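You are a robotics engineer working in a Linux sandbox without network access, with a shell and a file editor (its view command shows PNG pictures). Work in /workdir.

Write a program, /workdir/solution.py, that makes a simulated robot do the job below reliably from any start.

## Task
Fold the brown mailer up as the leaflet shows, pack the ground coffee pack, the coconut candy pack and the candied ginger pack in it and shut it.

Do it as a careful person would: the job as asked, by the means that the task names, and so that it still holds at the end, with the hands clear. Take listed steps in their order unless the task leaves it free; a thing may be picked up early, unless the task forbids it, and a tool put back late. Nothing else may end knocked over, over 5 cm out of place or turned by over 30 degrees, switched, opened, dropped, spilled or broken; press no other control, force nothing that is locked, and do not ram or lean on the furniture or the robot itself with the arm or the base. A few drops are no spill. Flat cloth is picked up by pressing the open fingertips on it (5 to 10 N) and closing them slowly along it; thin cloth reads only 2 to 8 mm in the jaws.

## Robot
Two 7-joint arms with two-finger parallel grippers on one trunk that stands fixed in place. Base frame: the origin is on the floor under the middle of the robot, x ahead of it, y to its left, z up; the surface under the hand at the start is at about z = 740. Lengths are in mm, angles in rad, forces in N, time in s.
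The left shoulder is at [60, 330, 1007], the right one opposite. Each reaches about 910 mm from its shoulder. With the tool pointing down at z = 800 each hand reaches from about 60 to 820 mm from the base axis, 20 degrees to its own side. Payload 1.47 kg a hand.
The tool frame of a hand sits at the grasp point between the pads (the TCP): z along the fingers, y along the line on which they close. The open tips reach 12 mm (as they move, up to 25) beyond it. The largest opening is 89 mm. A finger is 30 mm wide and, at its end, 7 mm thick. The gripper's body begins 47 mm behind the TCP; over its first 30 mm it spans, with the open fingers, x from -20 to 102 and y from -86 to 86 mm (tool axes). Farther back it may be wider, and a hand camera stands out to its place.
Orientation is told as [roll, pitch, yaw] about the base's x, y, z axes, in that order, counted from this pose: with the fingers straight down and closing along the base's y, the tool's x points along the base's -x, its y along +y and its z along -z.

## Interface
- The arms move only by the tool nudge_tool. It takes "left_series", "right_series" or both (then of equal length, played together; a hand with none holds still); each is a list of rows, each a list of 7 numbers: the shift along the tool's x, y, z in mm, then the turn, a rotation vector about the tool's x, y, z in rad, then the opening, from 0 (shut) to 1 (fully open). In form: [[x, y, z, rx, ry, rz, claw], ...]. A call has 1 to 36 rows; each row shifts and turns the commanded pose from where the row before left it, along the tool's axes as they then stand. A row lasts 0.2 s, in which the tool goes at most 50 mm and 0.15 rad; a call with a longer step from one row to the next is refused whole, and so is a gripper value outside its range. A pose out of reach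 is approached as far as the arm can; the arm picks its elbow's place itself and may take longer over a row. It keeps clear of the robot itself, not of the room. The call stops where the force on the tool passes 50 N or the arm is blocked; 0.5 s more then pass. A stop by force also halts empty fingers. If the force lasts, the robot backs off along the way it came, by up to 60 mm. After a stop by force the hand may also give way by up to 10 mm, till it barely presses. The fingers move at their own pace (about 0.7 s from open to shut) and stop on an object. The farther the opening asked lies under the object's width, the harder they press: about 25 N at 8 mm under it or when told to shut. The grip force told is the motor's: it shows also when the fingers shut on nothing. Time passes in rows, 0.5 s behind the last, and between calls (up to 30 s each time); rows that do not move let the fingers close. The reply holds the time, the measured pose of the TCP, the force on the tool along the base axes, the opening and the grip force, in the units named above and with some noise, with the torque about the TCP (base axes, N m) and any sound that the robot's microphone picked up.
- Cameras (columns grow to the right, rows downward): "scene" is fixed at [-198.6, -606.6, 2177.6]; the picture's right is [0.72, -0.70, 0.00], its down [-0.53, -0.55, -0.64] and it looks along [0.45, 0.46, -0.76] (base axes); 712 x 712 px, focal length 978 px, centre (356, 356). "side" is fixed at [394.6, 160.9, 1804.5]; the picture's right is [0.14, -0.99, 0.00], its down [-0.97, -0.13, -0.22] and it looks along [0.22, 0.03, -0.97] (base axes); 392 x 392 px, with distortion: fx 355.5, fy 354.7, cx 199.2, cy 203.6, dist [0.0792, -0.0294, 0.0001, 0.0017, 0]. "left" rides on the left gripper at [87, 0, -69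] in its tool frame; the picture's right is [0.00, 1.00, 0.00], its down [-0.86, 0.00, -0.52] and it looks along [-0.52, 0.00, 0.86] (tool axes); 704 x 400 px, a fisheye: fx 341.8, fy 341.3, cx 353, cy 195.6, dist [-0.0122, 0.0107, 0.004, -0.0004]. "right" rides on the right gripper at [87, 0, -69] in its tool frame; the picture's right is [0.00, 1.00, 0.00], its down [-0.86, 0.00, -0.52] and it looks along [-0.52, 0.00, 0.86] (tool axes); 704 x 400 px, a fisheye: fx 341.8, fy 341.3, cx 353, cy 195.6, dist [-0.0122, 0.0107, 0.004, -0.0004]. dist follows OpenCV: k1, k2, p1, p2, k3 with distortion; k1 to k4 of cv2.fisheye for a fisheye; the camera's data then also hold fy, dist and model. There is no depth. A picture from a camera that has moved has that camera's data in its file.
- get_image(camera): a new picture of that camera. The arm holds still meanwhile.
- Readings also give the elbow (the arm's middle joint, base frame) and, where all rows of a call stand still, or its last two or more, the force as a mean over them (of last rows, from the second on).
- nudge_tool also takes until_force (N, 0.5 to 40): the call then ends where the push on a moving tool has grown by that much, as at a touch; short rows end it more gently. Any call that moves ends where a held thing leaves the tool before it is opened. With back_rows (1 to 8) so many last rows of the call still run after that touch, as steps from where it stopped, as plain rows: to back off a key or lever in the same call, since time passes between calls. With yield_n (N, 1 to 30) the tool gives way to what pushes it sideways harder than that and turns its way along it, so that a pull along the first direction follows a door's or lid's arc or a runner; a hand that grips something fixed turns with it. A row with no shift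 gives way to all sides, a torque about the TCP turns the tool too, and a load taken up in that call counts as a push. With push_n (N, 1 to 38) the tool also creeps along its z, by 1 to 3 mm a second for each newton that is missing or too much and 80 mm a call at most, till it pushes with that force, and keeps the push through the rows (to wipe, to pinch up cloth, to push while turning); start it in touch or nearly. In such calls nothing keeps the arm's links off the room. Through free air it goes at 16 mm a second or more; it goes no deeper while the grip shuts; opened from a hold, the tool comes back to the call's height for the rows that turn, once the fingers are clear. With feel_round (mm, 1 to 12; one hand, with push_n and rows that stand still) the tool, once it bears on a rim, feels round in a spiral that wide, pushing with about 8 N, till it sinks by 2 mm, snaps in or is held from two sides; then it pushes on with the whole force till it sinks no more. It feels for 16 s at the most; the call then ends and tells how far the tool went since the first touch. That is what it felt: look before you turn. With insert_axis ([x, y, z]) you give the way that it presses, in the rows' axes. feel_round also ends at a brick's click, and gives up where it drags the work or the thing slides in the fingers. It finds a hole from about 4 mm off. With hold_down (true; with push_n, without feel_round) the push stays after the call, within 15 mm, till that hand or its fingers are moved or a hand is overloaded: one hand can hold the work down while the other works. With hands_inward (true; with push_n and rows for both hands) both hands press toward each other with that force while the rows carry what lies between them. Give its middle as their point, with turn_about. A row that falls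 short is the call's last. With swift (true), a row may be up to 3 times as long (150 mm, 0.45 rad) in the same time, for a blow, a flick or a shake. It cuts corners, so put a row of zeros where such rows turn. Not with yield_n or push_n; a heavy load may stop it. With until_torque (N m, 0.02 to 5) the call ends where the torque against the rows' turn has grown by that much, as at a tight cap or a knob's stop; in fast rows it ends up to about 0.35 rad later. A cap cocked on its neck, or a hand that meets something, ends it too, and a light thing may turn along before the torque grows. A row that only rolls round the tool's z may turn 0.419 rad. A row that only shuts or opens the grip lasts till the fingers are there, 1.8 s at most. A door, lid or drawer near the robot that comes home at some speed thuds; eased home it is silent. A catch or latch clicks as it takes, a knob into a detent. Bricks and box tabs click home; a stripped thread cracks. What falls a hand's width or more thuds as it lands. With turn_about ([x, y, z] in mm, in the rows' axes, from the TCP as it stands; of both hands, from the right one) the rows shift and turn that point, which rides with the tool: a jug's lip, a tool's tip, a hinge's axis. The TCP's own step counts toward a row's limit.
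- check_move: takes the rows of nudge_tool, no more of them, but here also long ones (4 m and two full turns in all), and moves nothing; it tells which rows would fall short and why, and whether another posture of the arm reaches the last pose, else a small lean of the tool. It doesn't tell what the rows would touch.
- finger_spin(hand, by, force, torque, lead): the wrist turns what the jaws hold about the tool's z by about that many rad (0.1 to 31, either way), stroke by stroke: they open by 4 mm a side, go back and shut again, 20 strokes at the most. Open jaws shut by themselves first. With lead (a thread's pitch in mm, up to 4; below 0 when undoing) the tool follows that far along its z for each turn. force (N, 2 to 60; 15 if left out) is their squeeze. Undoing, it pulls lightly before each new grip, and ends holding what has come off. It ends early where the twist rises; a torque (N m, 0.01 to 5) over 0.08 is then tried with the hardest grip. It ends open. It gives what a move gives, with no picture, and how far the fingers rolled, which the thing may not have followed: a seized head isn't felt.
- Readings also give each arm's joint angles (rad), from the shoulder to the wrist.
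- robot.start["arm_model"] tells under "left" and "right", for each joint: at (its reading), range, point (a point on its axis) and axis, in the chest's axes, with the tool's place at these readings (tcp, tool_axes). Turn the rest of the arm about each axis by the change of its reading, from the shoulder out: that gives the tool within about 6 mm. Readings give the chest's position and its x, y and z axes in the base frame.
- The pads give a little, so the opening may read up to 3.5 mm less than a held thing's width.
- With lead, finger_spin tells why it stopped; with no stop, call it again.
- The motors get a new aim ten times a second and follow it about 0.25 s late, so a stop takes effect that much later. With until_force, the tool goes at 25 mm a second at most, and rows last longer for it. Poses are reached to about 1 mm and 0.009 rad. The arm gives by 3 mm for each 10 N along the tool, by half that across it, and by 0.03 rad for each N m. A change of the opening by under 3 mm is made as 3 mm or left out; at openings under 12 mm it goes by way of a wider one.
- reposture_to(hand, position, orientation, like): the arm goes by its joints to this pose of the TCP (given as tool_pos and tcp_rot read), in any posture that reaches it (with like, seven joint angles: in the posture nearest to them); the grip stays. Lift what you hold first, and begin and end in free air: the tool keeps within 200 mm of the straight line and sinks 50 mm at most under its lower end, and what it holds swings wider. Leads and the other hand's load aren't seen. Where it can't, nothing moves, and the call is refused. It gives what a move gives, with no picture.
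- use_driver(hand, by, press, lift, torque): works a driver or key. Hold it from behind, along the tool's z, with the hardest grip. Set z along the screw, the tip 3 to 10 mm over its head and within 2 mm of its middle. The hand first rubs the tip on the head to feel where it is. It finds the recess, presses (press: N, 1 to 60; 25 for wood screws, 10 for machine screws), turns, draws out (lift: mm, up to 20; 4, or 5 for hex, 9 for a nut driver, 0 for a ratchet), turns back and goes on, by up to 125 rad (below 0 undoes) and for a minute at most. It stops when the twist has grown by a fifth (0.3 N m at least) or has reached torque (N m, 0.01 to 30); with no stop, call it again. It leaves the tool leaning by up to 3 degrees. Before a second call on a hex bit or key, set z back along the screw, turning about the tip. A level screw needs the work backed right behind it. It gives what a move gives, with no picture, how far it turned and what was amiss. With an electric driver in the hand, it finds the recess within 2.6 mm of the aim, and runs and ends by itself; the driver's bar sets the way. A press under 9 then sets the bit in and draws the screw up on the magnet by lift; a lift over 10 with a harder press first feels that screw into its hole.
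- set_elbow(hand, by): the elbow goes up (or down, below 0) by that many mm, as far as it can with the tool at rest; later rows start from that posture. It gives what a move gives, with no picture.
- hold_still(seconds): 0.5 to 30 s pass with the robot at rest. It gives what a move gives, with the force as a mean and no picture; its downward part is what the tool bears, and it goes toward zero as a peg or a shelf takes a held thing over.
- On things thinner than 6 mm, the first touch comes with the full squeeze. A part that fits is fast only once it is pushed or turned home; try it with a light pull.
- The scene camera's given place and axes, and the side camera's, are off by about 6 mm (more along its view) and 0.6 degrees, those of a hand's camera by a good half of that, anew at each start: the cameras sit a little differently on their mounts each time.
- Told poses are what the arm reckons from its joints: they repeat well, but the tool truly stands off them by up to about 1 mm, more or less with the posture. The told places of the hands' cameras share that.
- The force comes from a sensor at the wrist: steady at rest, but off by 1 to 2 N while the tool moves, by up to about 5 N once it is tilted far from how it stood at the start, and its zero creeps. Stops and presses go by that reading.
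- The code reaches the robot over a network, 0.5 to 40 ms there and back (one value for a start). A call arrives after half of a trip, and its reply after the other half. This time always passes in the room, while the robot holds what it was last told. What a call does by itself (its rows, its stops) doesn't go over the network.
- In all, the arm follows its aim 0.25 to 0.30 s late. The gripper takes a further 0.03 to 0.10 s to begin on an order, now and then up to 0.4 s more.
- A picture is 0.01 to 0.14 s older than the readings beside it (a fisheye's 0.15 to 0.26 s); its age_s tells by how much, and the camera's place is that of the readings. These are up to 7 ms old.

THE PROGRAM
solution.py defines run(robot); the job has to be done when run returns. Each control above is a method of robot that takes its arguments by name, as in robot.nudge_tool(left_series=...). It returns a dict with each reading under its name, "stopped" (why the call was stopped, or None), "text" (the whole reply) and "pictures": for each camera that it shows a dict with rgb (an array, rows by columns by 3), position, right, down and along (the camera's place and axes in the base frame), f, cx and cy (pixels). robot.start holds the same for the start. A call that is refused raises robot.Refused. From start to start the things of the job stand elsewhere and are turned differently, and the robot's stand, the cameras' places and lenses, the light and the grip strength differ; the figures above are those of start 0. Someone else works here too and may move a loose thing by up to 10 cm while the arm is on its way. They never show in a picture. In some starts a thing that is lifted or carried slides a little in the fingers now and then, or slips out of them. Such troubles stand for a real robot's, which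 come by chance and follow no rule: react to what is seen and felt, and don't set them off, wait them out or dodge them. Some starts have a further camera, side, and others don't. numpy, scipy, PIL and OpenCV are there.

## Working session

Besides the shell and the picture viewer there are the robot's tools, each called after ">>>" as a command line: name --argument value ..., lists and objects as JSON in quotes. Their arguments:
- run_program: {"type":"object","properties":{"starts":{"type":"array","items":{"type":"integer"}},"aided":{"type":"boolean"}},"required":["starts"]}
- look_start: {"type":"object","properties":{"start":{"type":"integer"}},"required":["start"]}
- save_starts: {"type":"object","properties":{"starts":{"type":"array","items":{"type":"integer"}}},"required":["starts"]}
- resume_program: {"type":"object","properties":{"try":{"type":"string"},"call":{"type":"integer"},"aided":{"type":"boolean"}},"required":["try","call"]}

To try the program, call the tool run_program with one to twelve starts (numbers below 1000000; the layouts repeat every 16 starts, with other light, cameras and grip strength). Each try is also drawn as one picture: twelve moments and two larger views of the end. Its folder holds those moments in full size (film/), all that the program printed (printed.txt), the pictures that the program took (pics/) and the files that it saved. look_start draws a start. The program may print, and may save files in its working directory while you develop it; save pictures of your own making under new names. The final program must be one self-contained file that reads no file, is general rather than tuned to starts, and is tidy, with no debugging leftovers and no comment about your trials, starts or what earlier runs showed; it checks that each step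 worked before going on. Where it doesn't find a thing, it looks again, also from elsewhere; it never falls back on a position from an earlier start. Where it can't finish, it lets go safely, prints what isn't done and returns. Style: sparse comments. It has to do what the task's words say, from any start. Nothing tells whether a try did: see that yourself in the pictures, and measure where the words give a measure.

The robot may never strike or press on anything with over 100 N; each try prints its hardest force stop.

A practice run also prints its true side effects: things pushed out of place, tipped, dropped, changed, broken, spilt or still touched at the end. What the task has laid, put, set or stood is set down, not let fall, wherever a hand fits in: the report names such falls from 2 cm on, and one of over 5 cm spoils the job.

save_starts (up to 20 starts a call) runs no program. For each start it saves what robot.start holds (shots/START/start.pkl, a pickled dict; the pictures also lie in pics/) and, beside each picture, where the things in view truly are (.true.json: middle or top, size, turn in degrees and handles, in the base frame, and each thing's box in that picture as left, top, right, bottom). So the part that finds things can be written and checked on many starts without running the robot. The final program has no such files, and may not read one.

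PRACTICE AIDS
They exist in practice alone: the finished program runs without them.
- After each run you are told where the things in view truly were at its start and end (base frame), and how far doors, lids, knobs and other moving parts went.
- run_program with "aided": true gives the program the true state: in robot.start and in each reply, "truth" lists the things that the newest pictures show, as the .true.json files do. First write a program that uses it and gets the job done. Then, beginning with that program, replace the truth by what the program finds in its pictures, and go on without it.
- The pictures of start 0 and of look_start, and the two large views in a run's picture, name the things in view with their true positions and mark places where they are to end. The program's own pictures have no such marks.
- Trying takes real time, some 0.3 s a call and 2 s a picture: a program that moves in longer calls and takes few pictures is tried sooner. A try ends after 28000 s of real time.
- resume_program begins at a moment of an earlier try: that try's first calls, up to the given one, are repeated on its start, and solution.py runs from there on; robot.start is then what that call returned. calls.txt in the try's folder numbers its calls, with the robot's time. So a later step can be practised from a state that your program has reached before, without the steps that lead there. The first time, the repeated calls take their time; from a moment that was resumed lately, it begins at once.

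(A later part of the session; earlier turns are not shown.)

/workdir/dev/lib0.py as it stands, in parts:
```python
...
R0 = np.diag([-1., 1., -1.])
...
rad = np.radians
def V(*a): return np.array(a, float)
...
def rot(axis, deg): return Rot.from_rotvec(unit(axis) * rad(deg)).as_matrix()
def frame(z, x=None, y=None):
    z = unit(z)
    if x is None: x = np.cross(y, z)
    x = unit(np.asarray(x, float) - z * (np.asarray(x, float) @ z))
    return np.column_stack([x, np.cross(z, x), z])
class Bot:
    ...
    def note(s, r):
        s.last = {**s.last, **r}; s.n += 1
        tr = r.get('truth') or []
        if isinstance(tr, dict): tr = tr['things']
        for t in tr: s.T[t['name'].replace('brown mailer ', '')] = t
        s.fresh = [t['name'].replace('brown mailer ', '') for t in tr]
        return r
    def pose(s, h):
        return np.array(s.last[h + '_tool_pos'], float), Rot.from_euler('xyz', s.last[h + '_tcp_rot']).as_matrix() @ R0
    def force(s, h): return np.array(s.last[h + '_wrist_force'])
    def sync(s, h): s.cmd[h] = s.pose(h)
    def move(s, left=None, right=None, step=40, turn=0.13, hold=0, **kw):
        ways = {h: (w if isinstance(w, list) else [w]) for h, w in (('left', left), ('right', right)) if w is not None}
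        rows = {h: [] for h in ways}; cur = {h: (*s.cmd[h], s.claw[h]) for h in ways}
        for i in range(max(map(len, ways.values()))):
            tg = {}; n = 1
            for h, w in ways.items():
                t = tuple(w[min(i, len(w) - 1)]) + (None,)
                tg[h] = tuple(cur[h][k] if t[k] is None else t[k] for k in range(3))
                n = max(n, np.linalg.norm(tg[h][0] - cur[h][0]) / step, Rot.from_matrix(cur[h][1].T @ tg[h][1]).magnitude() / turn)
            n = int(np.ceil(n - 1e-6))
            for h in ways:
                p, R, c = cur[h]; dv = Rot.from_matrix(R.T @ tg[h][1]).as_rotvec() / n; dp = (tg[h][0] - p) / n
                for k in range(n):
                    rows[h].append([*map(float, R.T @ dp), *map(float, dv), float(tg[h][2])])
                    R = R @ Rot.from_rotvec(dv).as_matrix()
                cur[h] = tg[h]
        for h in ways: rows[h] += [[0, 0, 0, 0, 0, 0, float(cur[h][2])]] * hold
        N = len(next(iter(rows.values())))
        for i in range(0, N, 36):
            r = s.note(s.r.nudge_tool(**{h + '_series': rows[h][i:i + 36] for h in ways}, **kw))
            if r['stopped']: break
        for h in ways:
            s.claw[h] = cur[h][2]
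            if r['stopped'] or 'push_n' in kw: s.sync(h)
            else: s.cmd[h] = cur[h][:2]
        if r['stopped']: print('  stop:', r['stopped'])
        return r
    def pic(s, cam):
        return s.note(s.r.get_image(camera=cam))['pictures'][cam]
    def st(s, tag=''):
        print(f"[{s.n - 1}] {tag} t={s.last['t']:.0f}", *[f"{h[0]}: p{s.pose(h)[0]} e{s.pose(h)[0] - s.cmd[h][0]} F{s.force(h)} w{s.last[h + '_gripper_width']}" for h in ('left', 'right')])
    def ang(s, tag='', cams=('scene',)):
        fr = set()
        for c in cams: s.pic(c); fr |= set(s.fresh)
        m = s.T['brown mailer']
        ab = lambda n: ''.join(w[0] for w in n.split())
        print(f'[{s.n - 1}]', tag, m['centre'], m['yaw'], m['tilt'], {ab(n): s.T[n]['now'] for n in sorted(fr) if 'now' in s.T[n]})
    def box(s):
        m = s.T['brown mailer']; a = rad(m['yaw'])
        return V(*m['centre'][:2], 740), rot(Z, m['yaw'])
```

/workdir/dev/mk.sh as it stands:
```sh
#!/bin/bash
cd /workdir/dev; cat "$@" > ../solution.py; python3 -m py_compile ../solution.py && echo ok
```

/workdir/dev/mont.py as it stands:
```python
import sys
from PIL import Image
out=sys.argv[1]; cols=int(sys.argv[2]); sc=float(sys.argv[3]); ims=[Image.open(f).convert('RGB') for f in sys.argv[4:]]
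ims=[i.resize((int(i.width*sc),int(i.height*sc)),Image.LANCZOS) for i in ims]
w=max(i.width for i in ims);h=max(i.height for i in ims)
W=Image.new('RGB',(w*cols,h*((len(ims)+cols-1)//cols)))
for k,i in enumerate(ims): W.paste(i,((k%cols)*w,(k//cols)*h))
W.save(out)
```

View /workdir/pics/m.png

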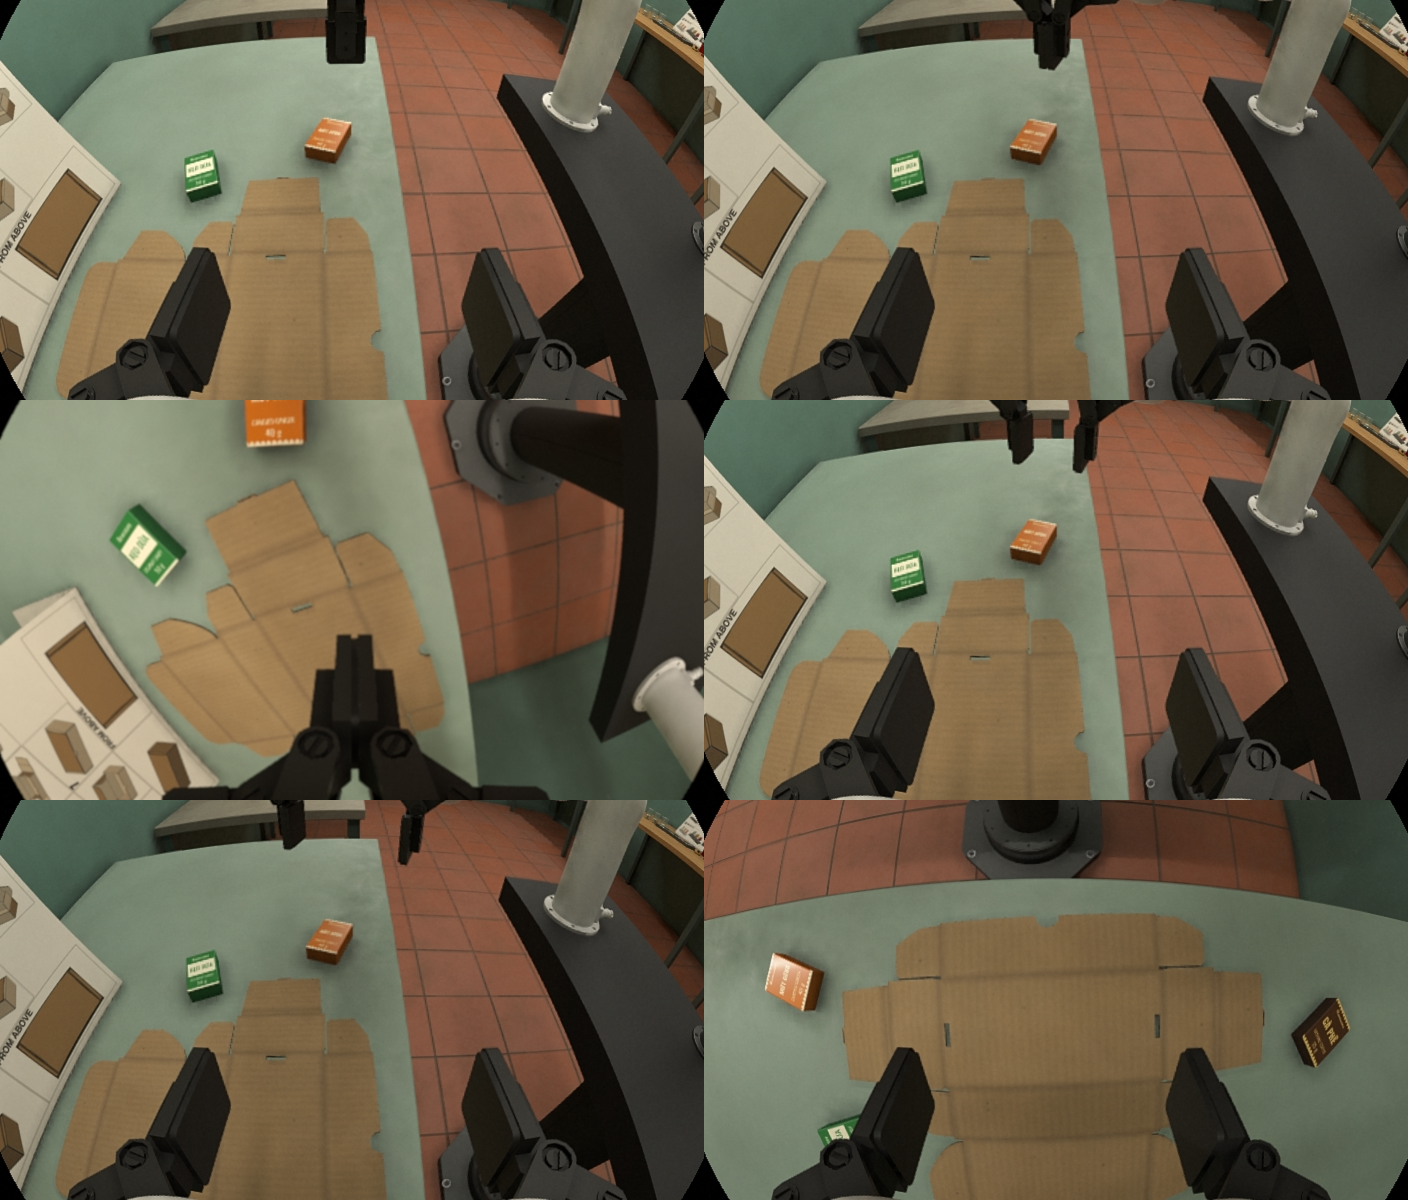

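```bash
cd /workdir; pip list 2>/dev/null | head -30; which gcc g++ cc; cat > dev/e2.py <<'E'
def run(robot):
    b = Bot(robot)
    o, B = b.box()
    P = V(560, -400, 0)
    def touch(R, c, tag, z0):
        b.move(right=(P + Z * z0, R, c), hold=3)
        r = b.move(right=(P + Z * 735, R, c), until_force=2, step=3)
        p, Rm = b.pose('right')
        print(tag, c, 'h=%.1f' % (p[2] - 740), 'down in tool', np.round(Rm.T @ -Z, 3).tolist(), b.force('right'))
        b.move(right=(P + Z * 830, R, c))
    b.move(right=(P + Z * 850, R0, 0))
    for a in (10, 20, 30, 40, 50, 60, 70):
        touch(rot(V(1, 0, 0), a) @ R0, 0, f'roll {a}', 785 if a < 50 else 810)
    for a in (10, 20, 30, 40, 50):
        touch(rot(V(1, 0, 0), a) @ R0, 1, f'roll {a}', 810 if a < 50 else 825)
    Rb = rot(Z, -90) @ R0
    b.move(right=(P + Z * 850, Rb, 0))
    for a in (15, 30, 45, 60, 70, 80):
        touch(rot(V(1, 0, 0), a) @ Rb, 0, f'cam-up pitch {a}', 785 if a < 65 else 820)
    b.move(right=(P + Z * 850, R0, 0))
    for a in (20, 30, 40, 50):
        touch(rot(V(0, 1, 0), -a) @ R0, 0, f'cam-down pitch {a}', 790 if a < 35 else 815)
    b.move(right=(P + Z * 900, R0, 0))
    b.move(right=(V(500, -60, 850), R0, 0), left=(V(500, 120, 940), frame(V(0, -1, 0.1), x=V(0, 0, 1)), 1))
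    b.st(); b.pic('left')
    b.move(right=(V(500, -60, 850), Rb, 0), hold=2)
    b.st(); b.pic('left')
    b.move(right=(V(500, -60, 850), Rb, 1), hold=2)
    b.pic('left')
    b.move(right=(V(500, -100, 850), rot(Z, -180) @ R0, 0), hold=2)
    b.st(); b.pic('left')
E
sed -i "s/if r\['stopped'\]: print('  stop:', r\['stopped'\])/if r['stopped'] and 'as was asked' not in r['stopped']: print('  stop:', r['stopped'])\n        ex = [l for l in r['text'].split('\\\\n') if not l.startswith(('t:', 'left_', 'right_', 'chest', 'stopped')) and 'allow a turn' not in l]\n        if ex: print('  note:', ex)/" dev/lib0.py; dev/mk.sh lib0.py e2.py
```

```text
okwhich: no gcc in (/usr/local/sbin:/usr/local/bin:/usr/sbin:/usr/bin:/sbin:/bin)
which: no g++ in (/usr/local/sbin:/usr/local/bin:/usr/sbin:/usr/bin:/sbin:/bin)
which: no cc in (/usr/local/sbin:/usr/local/bin:/usr/sbin:/usr/bin:/sbin:/bin)
```

>>> run_program --starts '[7]' --aided true

```text
start 7: the program ran to its end; ended at 164 s after 78 calls; force stops 0; side effects: none; picture: runs/003_start7/film.png
truly, at the start (base frame, mm): brown mailer middle [572.0, 72.0, 741.0], turned -87.0 degrees; ground coffee pack middle [580.0, 370.0, 751.0], turned 35.0 degrees; brown mailer inside top [576.0, 72.0, 743.0], turned -87.0 degrees; coconut candy pack middle [694.0, -144.0, 751.0], turned -159.0 degrees; candied ginger pack middle [524.0, -211.0, 751.0], turned 161.0 degrees; brown mailer left inner wall middle [564.0, 261.0, 741.0], turned to 0.0 degrees (shut 90.0, open 0.0); brown mailer left wall top middle [565.0, 232.0, 741.0], turned to -0.0 degrees (shut 90.0, open 0.0); brown mailer left back ear middle [644.0, 198.0, 741.0], turned to 0.0 degrees (shut 90.0, open 0.0); brown mailer left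 outer wall middle [567.0, 202.0, 741.0], turned to -0.0 degrees (shut 90.0, open 0.0); brown mailer left lid wing middle [722.0, 190.0, 741.0], turned to 0.0 degrees (shut 90.0, open 0.0); brown mailer left front ear middle [490.0, 191.0, 741.0], turned to -0.0 degrees (shut 90.0, open 0.0); brown mailer back wall middle [650.0, 76.0, 741.0], turned to -0.0 degrees (shut 90.0, open 0.0); brown mailer lid middle [727.0, 79.0, 741.0], turned to -0.0 degrees (shut 90.0, open 0.0); brown mailer front wall middle [495.0, 69.0, 741.0], turned to 0.0 degrees (shut 90.0, open 0.0); brown mailer right front ear middle [501.0, -53.0, 741.0], turned to -0.0 degrees (shut 90.0, open 0.0); brown mailer tuck flap middle [799.0, 82.0, 741.0], turned to -0.0 degrees (shut 90.0, open 0.0)
truly, at the end (base frame, mm): brown mailer middle [572.0, 72.0, 741.0], turned -87.0 degrees; ground coffee pack middle [580.0, 370.0, 751.0], turned 35.0 degrees; brown mailer inside top [576.0, 72.0, 743.0], turned -87.0 degrees; coconut candy pack middle [694.0, -144.0, 751.0], turned -159.0 degrees; candied ginger pack middle [524.0, -211.0, 751.0], turned 161.0 degrees; brown mailer right front ear middle [501.0, -53.0, 741.0], turned to -0.0 degrees (shut 90.0, open 0.0); brown mailer right wall top middle [579.0, -88.0, 741.0], turned to 0.0 degrees (shut 90.0, open 0.0); brown mailer right inner wall middle [581.0, -117.0, 741.0], turned to 0.0 degrees (shut 90.0, open 0.0); brown mailer right outer wall middle [578.0, -58.0, 741.0], turned to -0.0 degrees (shut 90.0, open 0.0); brown mailer right back ear middle [654.0, -47.0, 741.0], turned to 0.0 degrees (shut 90.0, open 0.0); brown mailer front wall middle [495.0, 69.0, 741.0], turned to 0.0 degrees (shut 90.0, open 0.0); brown mailer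 left front ear middle [490.0, 191.0, 741.0], turned to -0.0 degrees (shut 90.0, open 0.0); brown mailer left outer wall middle [567.0, 202.0, 741.0], turned to -0.0 degrees (shut 90.0, open 0.0); brown mailer left wall top middle [565.0, 232.0, 741.0], turned to -0.0 degrees (shut 90.0, open 0.0); brown mailer left inner wall middle [564.0, 261.0, 741.0], turned to 0.0 degrees (shut 90.0, open 0.0); brown mailer back wall middle [650.0, 76.0, 741.0], turned to -0.0 degrees (shut 90.0, open 0.0)
truly, parts that move: brown mailer left inner wall turns from 90 (shut) to 0 (open) degrees: 0 at the start, 0 to 0 on the way, 0 at the end; brown mailer left wall top turns from 90 (shut) to 0 (open) degrees: -0 at the start, -0 to -0 on the way, -0 at the end; brown mailer left back ear turns from 90 (shut) to 0 (open) degrees: 0 at the start, 0 to 0 on the way, 0 at the end; brown mailer left outer wall turns from 90 (shut) to 0 (open) degrees: -0 at the start, -0 to -0 on the way, -0 at the end; brown mailer left lid wing turns from 90 (shut) to 0 (open) degrees: 0 at the start, 0 to 0 on the way, 0 at the end; brown mailer left front ear turns from 90 (shut) to 0 (open) degrees: -0 at the start, -0 to -0 on the way, -0 at the end; brown mailer back wall turns from 90 (shut) to 0 (open) degrees: -0 at the start, -0 to -0 on the way, -0 at the end; brown mailer lid turns from 90 (shut) to 0 (open) degrees: -0 at the start, -0 to -0 on the way, -0 at the end
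roll 10 0 h=24.7 down in tool [-0.0, -0.172, 0.985] [0.2 0.2 0.1]
roll 20 0 h=24.1 down in tool [0.0, -0.342, 0.94] [0.2 0.  0.2]
roll 30 0 h=23.1 down in tool [-0.002, -0.503, 0.864] [0.2 0.  0.3]
roll 40 0 h=21.6 down in tool [0.003, -0.64, 0.768] [0.7 0.  0.2]
roll 50 0 h=20.5 down in tool [-0.002, -0.762, 0.647] [0.6 0.4 0.4]
roll 60 0 h=25.5 down in tool [-0.0, -0.869, 0.495] [ 0.6  0.  -0.1]
  note: ['right hand out of reach, approached as far as the arm can: row 10 (row 10: joint 2, 7 at its end (1 is at the shoulder); short by 5.0 mm and 0.017 rad)']
roll 70 0 h=45.4 down in tool [-0.005, -0.938, 0.347] [ 0.8  0.1 -0.2]
roll 10 1 h=44.4 down in tool [-0.009, -0.167, 0.986] [ 0.2  0.  -0.2]
roll 20 1 h=44.3 down in tool [-0.009, -0.335, 0.942] [ 0.3  0.  -0.1]
roll 30 1 h=45.1 down in tool [-0.012, -0.494, 0.869] [ 0.4  0.2 -0.2]
roll 40 1 h=44.7 down in tool [-0.009, -0.637, 0.771] [ 0.8  0.1 -0.3]
roll 50 1 h=47.2 down in tool [-0.007, -0.762, 0.648] [0.8 0.2 0. ]
cam-up pitch 15 0 h=27.3 down in tool [-0.261, 0.002, 0.965] [ 0.5  0.1 -0.1]
cam-up pitch 30 0 h=28.3 down in tool [-0.497, 0.002, 0.868] [ 0.4  0.2 -0.1]
cam-up pitch 45 0 h=27.7 down in tool [-0.708, 0.0, 0.706] [ 0.5  0.1 -0.1]
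cam-up pitch 60 0 h=25.1 down in tool [-0.866, -0.003, 0.5] [1.1 0.2 0.1]
cam-up pitch 70 0 h=23.4 down in tool [-0.939, -0.002, 0.344] [ 0.8 -0.1 -0.6]
cam-up pitch 80 0 h=40.0 down in tool [-0.985, 0.002, 0.17] [ 0.8  0.  -0.5]
cam-down pitch 20 0 h=28.0 down in tool [0.34, 0.005, 0.94] [ 0.2 -0.1  0.2]
cam-down pitch 30 0 h=28.6 down in tool [0.501, -0.007, 0.865] [ 0.4 -0.2  0.1]
cam-down pitch 40 0 h=28.4 down in tool [0.644, 0.007, 0.765] [ 0.5 -0.8  0. ]
cam-down pitch 50 0 h=31.3 down in tool [0.764, 0.001, 0.646] [ 0.6 -0.8 -0.6]
[71]  t=154 l: p[500.1 120.5 939.4] e[ 0.1  0.5 -0.6] F[-2.1  1.1 -0.7] w88.8 r: p[500.  -61.4 851.6] e[ 0.  -1.4  1.6] F[ 0.4 -0.2 -0.2] w0.0
[73]  t=158 l: p[500.  120.5 939.4] e[ 0.   0.5 -0.6] F[-2.1  1.  -0.6] w88.8 r: p[499.  -60.6 851.6] e[-1.  -0.6  1.6] F[ 0.5 -0.1 -0.1] w0.0
[77]  t=164 l: p[500.1 120.5 939.4] e[ 0.1  0.5 -0.6] F[-2.3  1.2 -0.7] w88.8 r: p[ 499.9 -100.3  851.4] e[-0.1 -0.3  1.4] F[ 0.4 -0.2 -0.2] w0.0
```

```bash
cd /workdir; sed -n 22,40p runs/003_start7/calls.txt | tr '\n' ';'; python3 dev/mont.py pics/m.png 2 1.2 $(ls runs/003_start7/pics/*.png | grep -v 000_ | grep -E 'left|right'); python3 -c "
import importlib
for m in 'mujoco matplotlib numba sklearn skimage torch scipy cv2'.split():
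    try: print(m, importlib.import_module(m).__version__)
    except Exception as e: print(m,'no')"
```

```text
22 40.4 s nudge_tool;23 43.4 s nudge_tool;24 48.9 s nudge_tool;25 50.1 s nudge_tool;26 51.6 s nudge_tool;27 57.2 s nudge_tool;28 58.3 s nudge_tool;29 59.9 s nudge_tool;30 65.4 s nudge_tool;31 66.6 s nudge_tool;32 68.1 s nudge_tool;33 73.7 s nudge_tool;34 74.8 s nudge_tool;35 76.4 s nudge_tool;36 83.2 s nudge_tool;37 84.2 s nudge_tool;38 87.5 s nudge_tool;39 89.3 s nudge_tool;40 91.4 s nudge_tool;mujoco 3.10.0
matplotlib no
numba no
sklearn no
skimage no
torch no
scipy 1.16.1
cv2 4.12.0
```

View /workdir/pics/m.png

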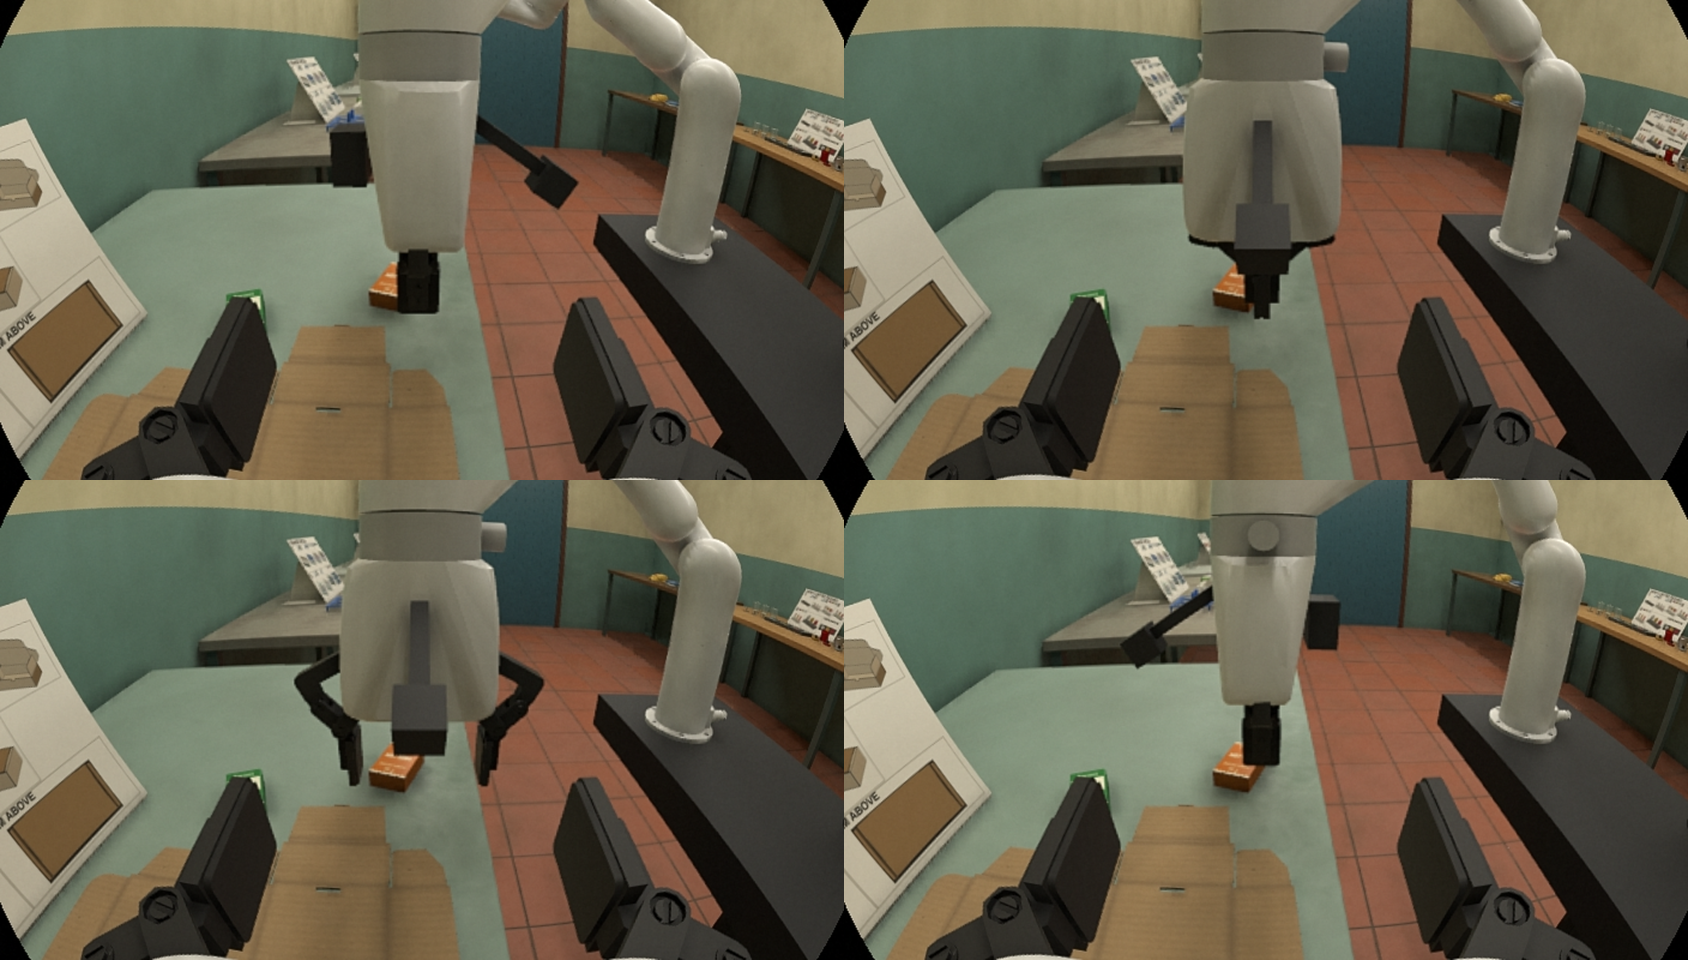

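View /workdir/runs/003_start7/film.png

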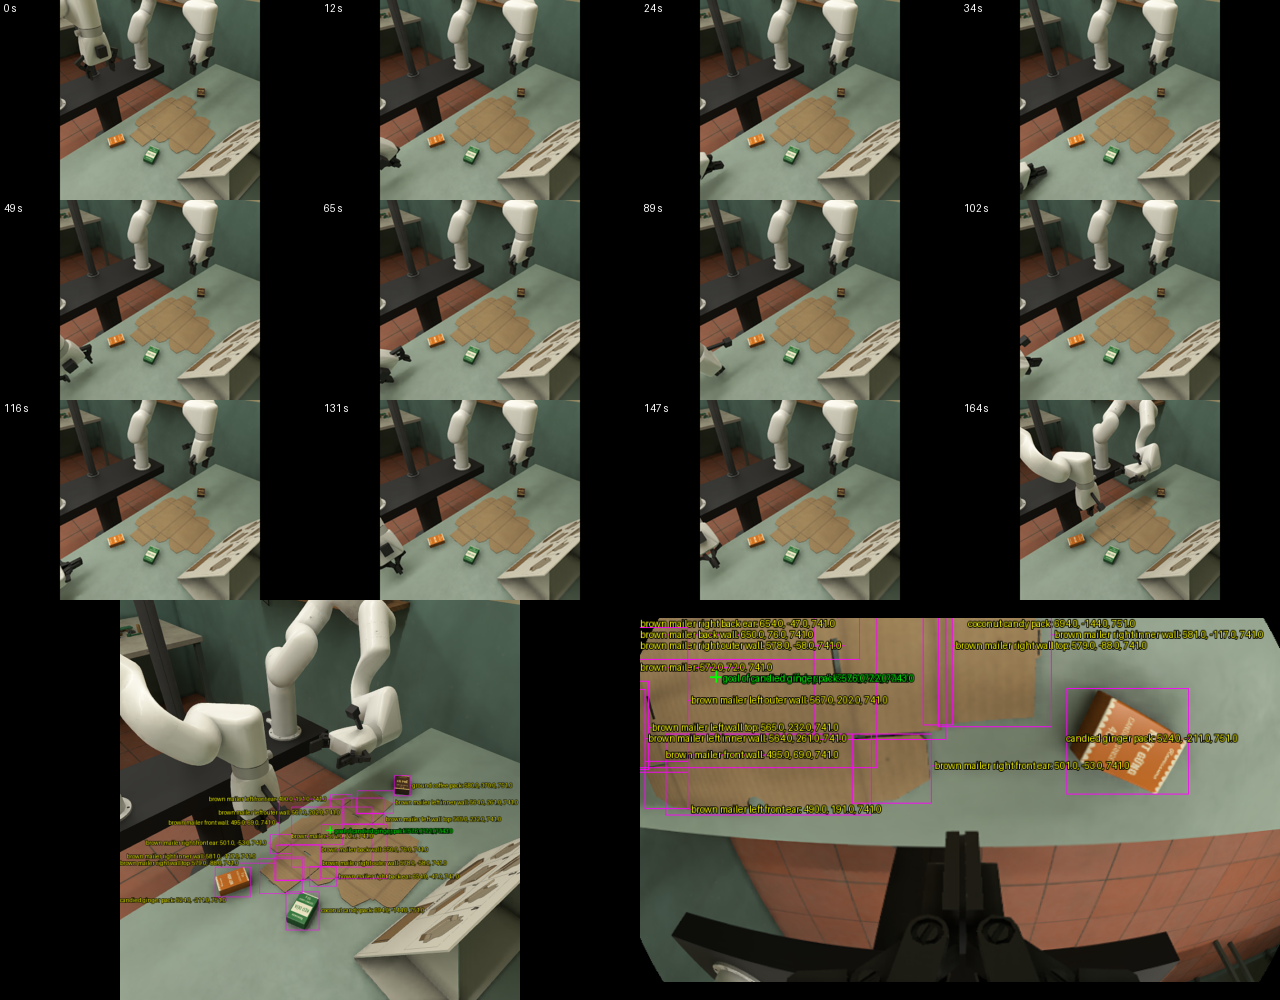

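```bash
cd /workdir; python3 - <<'E'
s=open('dev/lib0.py').read()
s=s.replace("if r['stopped']: break","if r['stopped'] or 'out of reach' in r['text']: break")
s=s.replace("if r['stopped'] or 'push_n' in kw: s.sync(h)","if r['stopped'] or 'push_n' in kw or 'out of reach' in r['text']: s.sync(h)")
open('dev/lib0.py','w').write(s)
E
cat > dev/e3.py <<'E'
def run(robot):
    b = Bot(robot)
    o, B = b.box()
    U, W = B[:, 0], B[:, 1]
    TIP = 24.1
    def at(q, R, pt=V(0, 0, TIP), c=0): return (o + B @ V(*q) - R @ pt, R, c)
    RL = B @ frame(V(.45, 0, -1), x=V(0, -1, 0))
    RR = B @ frame(V(0, 0, -1), x=V(0, -1, 0))
    e = V(-15, 0, TIP)
    b.move(left=at((-60, 20, 60), RL), right=at((60, -115, 60), RR, e), hold=2)
    b.move(left=at((-60, 20, 12), RL), right=at((60, -112, 8), RR, e))
    b.move(left=at((-60, 20, -5), RL), until_force=3, step=2); b.st('hold')
    p, R = b.cmd['left']; b.move(left=(p - Z * 3, R, 0)); b.st('hold')
    b.move(right=at((60, -112, -5), RR, e), until_force=2, step=1.5); b.st('table')
    z0 = b.pose('right')[0][2] - TIP - 740
    b.move(right=at((60, -112, z0 + .6), RR, e)); b.st()
    b.move(right=at((60, -95, z0 + .6), RR, e), until_force=2, step=1); b.st('edge')
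    v0 = (B.T @ (b.pose('right')[0] + RR @ e - o))[1]; print('z0', z0, 'v0', v0)
    r = -52 - v0 - 0.7
    arc = lambda a, r=r: at((60, -52 - r * np.cos(rad(a)), z0 + .6 + r * np.sin(rad(a))), RR, e)
    b.move(right=arc(0)); b.st('pressed')
    b.move(right=[arc(a) for a in range(2, 11, 2)]); b.st('10'); b.ang('10', ('right',))
    b.move(right=[arc(a) for a in range(13, 26, 3)]); b.st('25'); b.ang('25', ('right',))
    for A in (45, 60, 90):
        b.move(right=at((60, -53.5 - 53 * np.cos(rad(A)), 22), RR, e), step=5); b.st(A); b.ang(A)
        b.move(right=at((60, -105, 8), RR, e), step=8); b.ang('rel')
    for A in (110, 130, 150, 170):
        b.move(right=[at((60, -53.5, 38), RR, e)] + [at((60, -52 - 40 * np.cos(rad(a)) - 1.5 * np.sin(rad(a)), 1.5 + 40 * np.sin(rad(a)) - 1.5 * np.cos(rad(a))), RR, e) for a in range(90, A + 1, 10)], step=8); b.st(A); b.ang(A)
        b.move(right=[at((60, -52 - 40 * np.cos(rad(a)), 3 + 40 * np.sin(rad(a))), RR, e) for a in range(A, 89, -10)] + [at((60, -100, 30), RR, e)], step=8); b.ang('rel')
    robot.hold_still(seconds=20); b.ang('later')
E
dev/mk.sh lib0.py e3.py
```

```text
ok
```

>>> run_program --starts '[7]' --aided true

```text
start 7: the program ran to its end; ended at 71 s after 42 calls; force stops 0; side effects: sh box is still touched; picture: runs/004_start7/film.png
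truly, at the start (base frame, mm): brown mailer middle [572.0, 72.0, 741.0], turned -87.0 degrees; ground coffee pack middle [580.0, 370.0, 751.0], turned 35.0 degrees; brown mailer inside top [576.0, 72.0, 743.0], turned -87.0 degrees; coconut candy pack middle [694.0, -144.0, 751.0], turned -159.0 degrees; candied ginger pack middle [524.0, -211.0, 751.0], turned 161.0 degrees; brown mailer left inner wall middle [564.0, 261.0, 741.0], turned to 0.0 degrees (shut 90.0, open 0.0); brown mailer left wall top middle [565.0, 232.0, 741.0], turned to -0.0 degrees (shut 90.0, open 0.0); brown mailer left back ear middle [644.0, 198.0, 741.0], turned to 0.0 degrees (shut 90.0, open 0.0); brown mailer left outer wall middle [567.0, 202.0, 741.0], turned to -0.0 degrees (shut 90.0, open 0.0); brown mailer left lid wing middle [722.0, 190.0, 741.0], turned to 0.0 degrees (shut 90.0, open 0.0); brown mailer left front ear middle [490.0, 191.0, 741.0], turned to -0.0 degrees (shut 90.0, open 0.0); brown mailer back wall middle [650.0, 76.0, 741.0], turned to -0.0 degrees (shut 90.0, open 0.0); brown mailer lid middle [727.0, 79.0, 741.0], turned to -0.0 degrees (shut 90.0, open 0.0); brown mailer front wall middle [495.0, 69.0, 741.0], turned to 0.0 degrees (shut 90.0, open 0.0); brown mailer right front ear middle [501.0, -53.0, 741.0], turned to -0.0 degrees (shut 90.0, open 0.0); brown mailer tuck flap middle [799.0, 82.0, 741.0], turned to -0.0 degrees (shut 90.0, open 0.0)
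truly, at the end (base frame, mm): brown mailer middle [575.0, 71.0, 741.0], turned -88.0 degrees; ground coffee pack middle [580.0, 370.0, 751.0], turned 35.0 degrees; brown mailer inside top [579.0, 71.0, 743.0], turned -88.0 degrees; coconut candy pack middle [694.0, -144.0, 751.0], turned -159.0 degrees; candied ginger pack middle [524.0, -211.0, 751.0], turned 161.0 degrees; brown mailer left outer wall middle [569.0, 201.0, 742.0], turned to 0.0 degrees (shut 90.0, open 0.0); brown mailer left back ear middle [646.0, 196.0, 742.0], turned to 0.0 degrees (shut 90.0, open 0.0); brown mailer front wall middle [497.0, 68.0, 742.0], turned to 0.0 degrees (shut 90.0, open 0.0); brown mailer right front ear middle [503.0, -54.0, 742.0], turned to 0.0 degrees (shut 90.0, open 0.0); brown mailer left wall top middle [568.0, 231.0, 742.0], turned to -0.0 degrees (shut 90.0, open 0.0); brown mailer back wall middle [653.0, 74.0, 741.0], turned to -0.0 degrees (shut 90.0, open 0.0); brown mailer left front ear middle [493.0, 190.0, 742.0], turned to 0.0 degrees (shut 90.0, open 0.0); brown mailer left inner wall middle [567.0, 260.0, 742.0], turned to -0.0 degrees (shut 90.0, open 0.0); brown mailer left lid wing middle [725.0, 188.0, 742.0], turned to 0.0 degrees (shut 90.0, open 0.0); brown mailer right outer wall middle [580.0, -59.0, 742.0], turned to 0.0 degrees (shut 90.0, open 0.0); brown mailer lid middle [729.0, 77.0, 741.0], turned to 0.0 degrees (shut 90.0, open 0.0)
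truly, parts that move: brown mailer left inner wall turns from 90 (shut) to 0 (open) degrees: 0 at the start, 0 to 0 on the way, -0 at the end; brown mailer left wall top turns from 90 (shut) to 0 (open) degrees: -0 at the start, -0 to -0 on the way, -0 at the end; brown mailer left back ear turns from 90 (shut) to 0 (open) degrees: 0 at the start, 0 to 0 on the way, 0 at the end; brown mailer left outer wall turns from 90 (shut) to 0 (open) degrees: -0 at the start, -0 to -0 on the way, 0 at the end; brown mailer left lid wing turns from 90 (shut) to 0 (open) degrees: 0 at the start, 0 to 0 on the way, 0 at the end; brown mailer left front ear turns from 90 (shut) to 0 (open) degrees: -0 at the start, -0 to -0 on the way, 0 at the end; brown mailer back wall turns from 90 (shut) to 0 (open) degrees: -0 at the start, -0 to -0 on the way, -0 at the end; brown mailer lid turns from 90 (shut) to 0 (open) degrees: -0 at the start, -0 to -0 on the way, 0 at the end
4 786.7] e[ 1.4 -0.1  0.6] F[ 0.2  0.2 -0.1] w0.0
[22] 90 [574.0, 71.0, 741.0] -88.0 0 {'bw': -0.0, 'fw': 0.0, 'lbe': 0.0, 'lfe': 0.0, 'liw': -0.0, 'llw': 0.0, 'low': 0.0, 'lwt': -0.0, 'rfe': 0.0, 'row': 0.0, 'rwt': -0.0}
[24] rel [574.0, 71.0, 742.0] -88.0 0 {'bw': -0.0, 'fw': 0.0, 'lbe': 0.0, 'lfe': 0.0, 'liw': -0.0, 'llw': 0.0, 'low': 0.0, 'lwt': -0.0, 'l': 0.0, 'rfe': 0.0, 'row': 0.0}
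[25] 110 t=27 l: p[589.4 143.1 766.2] e[ 0.4 -0.2  3. ] F[-0.6  0.6  0.7] w0.0 r: p[521.1   9.1 803.5] e[ 0.6 -0.1 -0.2] F[0.  0.2 0. ] w0.0
[26] 110 [574.0, 71.0, 741.0] -88.0 0 {'bw': -0.0, 'fw': 0.0, 'lbe': 0.0, 'lfe': 0.0, 'liw': -0.0, 'llw': 0.0, 'low': 0.0, 'lwt': -0.0, 'rfe': 0.0, 'row': 0.0, 'rwt': -0.0}
[28] rel [574.0, 71.0, 741.0] -88.0 0 {'bw': -0.0, 'fw': 0.0, 'lbe': 0.0, 'lfe': 0.0, 'liw': -0.0, 'llw': 0.0, 'low': 0.0, 'lwt': -0.0, 'l': 0.0, 'rfe': 0.0, 'row': 0.0}
[29] 130 t=33 l: p[589.4 143.1 766.2] e[ 0.4 -0.2  3. ] F[-0.5  0.6  0.3] w0.0 r: p[533.    9.5 795.9] e[ 0.2 -0.4 -1.3] F[0.3 0.  0. ] w0.0
[30] 130 [574.0, 71.0, 741.0] -88.0 0 {'bw': -0.0, 'fw': 0.0, 'lbe': 0.0, 'lfe': 0.0, 'liw': -0.0, 'llw': 0.0, 'low': 0.0, 'lwt': -0.0, 'rfe': 0.0, 'row': 0.0, 'rwt': -0.0}
[32] rel [574.0, 71.0, 741.0] -88.0 0 {'bw': -0.0, 'fw': 0.0, 'lbe': 0.0, 'lfe': 0.0, 'liw': -0.0, 'llw': 0.0, 'low': 0.0, 'lwt': -0.0, 'l': 0.0, 'rfe': 0.0, 'row': 0.0}
[33] 150 t=39 l: p[589.4 143.1 766.2] e[ 0.4 -0.2  3. ] F[-0.7  0.5  0.5] w0.0 r: p[541.8  10.6 785.8] e[-0.3  0.3 -1.1] F[0.3 0.  0.1] w0.0
[34] 150 [574.0, 71.0, 742.0] -88.0 0 {'bw': -0.0, 'fw': 0.0, 'lbe': 0.0, 'lfe': 0.0, 'liw': -0.0, 'low': 0.0, 'lwt': -0.0, 'rbe': 0.0, 'rfe': 0.0, 'row': 0.0, 'rwt': -0.0}
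[36] rel [574.0, 71.0, 741.0] -88.0 0 {'bw': -0.0, 'fw': 0.0, 'lbe': 0.0, 'lfe': 0.0, 'liw': -0.0, 'llw': 0.0, 'low': 0.0, 'lwt': -0.0, 'l': 0.0, 'rfe': 0.0, 'row': 0.0}
[37] 170 t=46 l: p[589.3 143.1 766.2] e[ 0.3 -0.2  3. ] F[-0.8  0.5  0.5] w0.0 r: p[546.2  10.5 771.9] e[-1.1 -0.1 -2.1] F[0.1 0.  0.1] w0.0
[38] 170 [574.0, 71.0, 741.0] -88.0 0 {'bw': -0.0, 'fw': 0.0, 'lbe': 0.0, 'lfe': 0.0, 'liw': -0.0, 'low': 0.0, 'lwt': -0.0, 'rbe': 0.0, 'rfe': 0.0, 'row': 0.0, 'rwt': -0.0}
[40] rel [575.0, 71.0, 741.0] -88.0 0 {'bw': -0.0, 'fw': 0.0, 'lbe': 0.0, 'lfe': 0.0, 'liw': -0.0, 'llw': 0.0, 'low': 0.0, 'lwt': -0.0, 'l': 0.0, 'rfe': 0.0, 'row': 0.0}
[41] later [575.0, 71.0, 741.0] -88.0 0 {'bw': -0.0, 'fw': 0.0, 'lbe': 0.0, 'lfe': 0.0, 'liw': -0.0, 'llw': 0.0, 'low': 0.0, 'lwt': -0.0, 'l': 0.0, 'rfe': 0.0, 'row': 0.0}
```

```bash
cd /workdir; cut -c1-170 runs/004_start7/printed.txt | grep -v "{" | head -14; python3 dev/mont.py pics/m.png 2 1 $(ls runs/004_start7/pics/*.png | grep -v 000_ | grep -E 'right')
```

```text
[3] hold t=6 l: p[589.  143.3 766.2] e[0. 0. 0.] F[-0.9  0.6  0.7] w0.0 r: p[448.2   5.2 771.9] e[-0.1 -0.2 -0.2] F[ 0.1  0.  -0.2] w0.0
[4] hold t=6 l: p[589.4 143.1 765.7] e[ 0.4 -0.2  2.5] F[-1.9  1.3  4.8] w0.0 r: p[448.1   5.2 772. ] e[-0.2 -0.2 -0.1] F[ 0.1  0.1 -0.1] w0.0
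[5] table t=8 l: p[589.4 143.1 766.1] e[ 0.4 -0.2  2.9] F[-0.9  0.4  1.1] w0.0 r: p[447.8   5.8 764.5] e[0. 0. 0.] F[ 0.1 -0.1  0.4] w0.0
[6]  t=9 l: p[589.4 143.1 766.1] e[ 0.4 -0.2  2.9] F[-0.7  0.5  1.2] w0.0 r: p[448.5   5.1 764.5] e[ 0.2 -0.3 -0.6] F[0.1 0.1 0.1] w0.0
[7] edge t=10 l: p[589.3 143.2 766.2] e[ 0.3 -0.1  3. ] F[-0.6  0.3  0.4] w0.0 r: p[450.1   5.3 764.9] e[0. 0. 0.] F[ 0.3  0.1 -0.3] w0.0
z0 0.39999999999997726 v0 -110.22374856798687
[8] pressed t=11 l: p[589.3 143.2 766.2] e[ 0.3 -0.1  3. ] F[-0.5  0.5  0.4] w0.0 r: p[451.5   5.  764.7] e[ 0.7 -0.6 -0.4] F[ 0.1  0.1 -0.3] w0.0
[9] 10 t=13 l: p[589.4 143.1 766.2] e[ 0.4 -0.2  3. ] F[-0.5  0.4  0.3] w0.0 r: p[452.8   5.1 775.8] e[ 1.1 -0.5  0.7] F[ 0.2  0.1 -0.1] w0.0
[11] 25 t=14 l: p[589.4 143.1 766.2] e[ 0.4 -0.2  3. ] F[-0.4  0.5  0.3] w0.0 r: p[457.1   5.7 789.6] e[ 0.9 -0.1  0.2] F[ 0.   0.1 -0.1] w0.0
[13] 45 t=16 l: p[589.3 143.1 766.2] e[ 0.3 -0.2  3. ] F[-0.7  0.5  0.4] w0.0 r: p[470.    6.3 786.5] e[ 0.7 -0.2  0.4] F[ 0.1 -0.1  0. ] w0.0
[17] 60 t=18 l: p[589.3 143.1 766.2] e[ 0.3 -0.2  3. ] F[-0.7  0.5  0.4] w0.0 r: p[481.6   7.3 786.5] e[1.3 0.2 0.4] F[0.1 0.3 0. ] w0.0
[21] 90 t=23 l: p[589.3 143.1 766.2] e[ 0.3 -0.2  3. ] F[-0.6  0.5  0.5] w0.0 r: p[508.1   8.4 786.7] e[ 1.4 -0.1  0.6] F[ 0.2  0.2 -0.1] w0.0
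[25] 110 t=27 l: p[589.4 143.1 766.2] e[ 0.4 -0.2  3. ] F[-0.6  0.6  0.7] w0.0 r: p[521.1   9.1 803.5] e[ 0.6 -0.1 -0.2] F[0.  0.2 0. ] w0.0
[29] 130 t=33 l: p[589.4 143.1 766.2] e[ 0.4 -0.2  3. ] F[-0.5  0.6  0.3] w0.0 r: p[533.    9.5 795.9] e[ 0.2 -0.4 -1.3] F[0.3 0.  0. ] w0.0
```

View /workdir/pics/m.png

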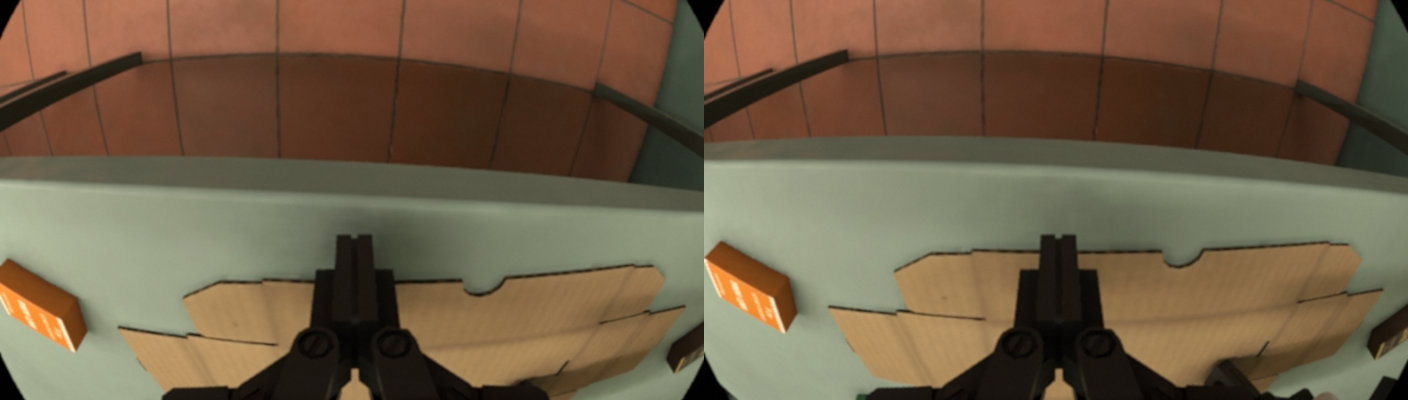

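```bash
cd /workdir; cat > dev/e3.py <<'E'
def run(robot):
    b = Bot(robot)
    o, B = b.box()
    TIP = 24.1
    def at(q, R, pt=V(0, 0, TIP), c=0): return (o + B @ V(*q) - R @ pt, R, c)
    def rs(tag): print(f'[{b.n-1}]', tag, 'R', B.T @ (b.pose('right')[0] + RR @ e - o), 'e', b.pose('right')[0] - b.cmd['right'][0], 'F', b.force('right'), 'FL', b.force('left'))
    def fw(tag, cam='scene'): b.pic(cam); print('    ', tag, 'fw', b.T['front wall']['now'], 'front wall' in b.fresh, b.T['brown mailer']['centre'], b.T['brown mailer']['yaw'])
    RL = B @ frame(V(.45, 0, -1), x=V(0, -1, 0))
    RR = B @ frame(V(0, 0, -1), x=V(0, -1, 0))
    e = V(-15, 0, TIP)
    b.move(left=at((-60, 20, 60), RL), right=at((60, -115, 60), RR, e), hold=2)
    b.move(left=at((-60, 20, 8), RL), right=at((60, -112, 8), RR, e)); rs('near')
    b.move(left=(None, None, 0), hold=3, push_n=15, hold_down=True); rs('hold')
    b.move(right=at((60, -112, -2), RR, e), step=3); rs('press 2')
    b.move(right=(None, None, 0), hold=2); rs('again')
    b.move(right=at((60, -112, -3), RR, e), step=3); rs('press 3')
    b.note(robot.hold_still(seconds=1)); rs('still')
    b.move(right=at((60, -112, 5), RR, e), step=3); rs('up 5')
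    b.sync('right')
    r = 51.5
    arc = lambda a, r=r: at((60, -52 - r * np.cos(rad(a)), .3 + r * np.sin(rad(a))), RR, e)
    b.move(right=[at((60, -110, .3), RR, e), arc(0), arc(0)] + [arc(a) for a in range(2, 21, 2)], step=2); rs('20'); fw(20, 'right')
    for A in (45, 60, 90):
        b.move(right=at((60, -53.5 - 53 * np.cos(rad(A)), 18), RR, e), step=5); rs(A); fw(A)
        b.move(right=at((60, -108, 8), RR, e), step=8); fw('rel')
    for A in (110, 130, 150, 170):
        b.move(right=[at((60, -53.5, 18), RR, e), at((60, -53.5, 38), RR, e)] + [at((60, -52 - 40 * np.cos(rad(a)) - 1.5 * np.sin(rad(a)), 1.5 + 40 * np.sin(rad(a)) - 1.5 * np.cos(rad(a))), RR, e) for a in range(90, A + 1, 10)], step=8); rs(A); fw(A)
        b.move(right=[at((60, -52 - 40 * np.cos(rad(a)), 3 + 40 * np.sin(rad(a))), RR, e) for a in range(A, 89, -10)] + [at((60, -108, 12), RR, e)], step=8); fw('rel')
    robot.hold_still(seconds=20); fw('later')
E
dev/mk.sh lib0.py e3.py
```

```text
ok
```

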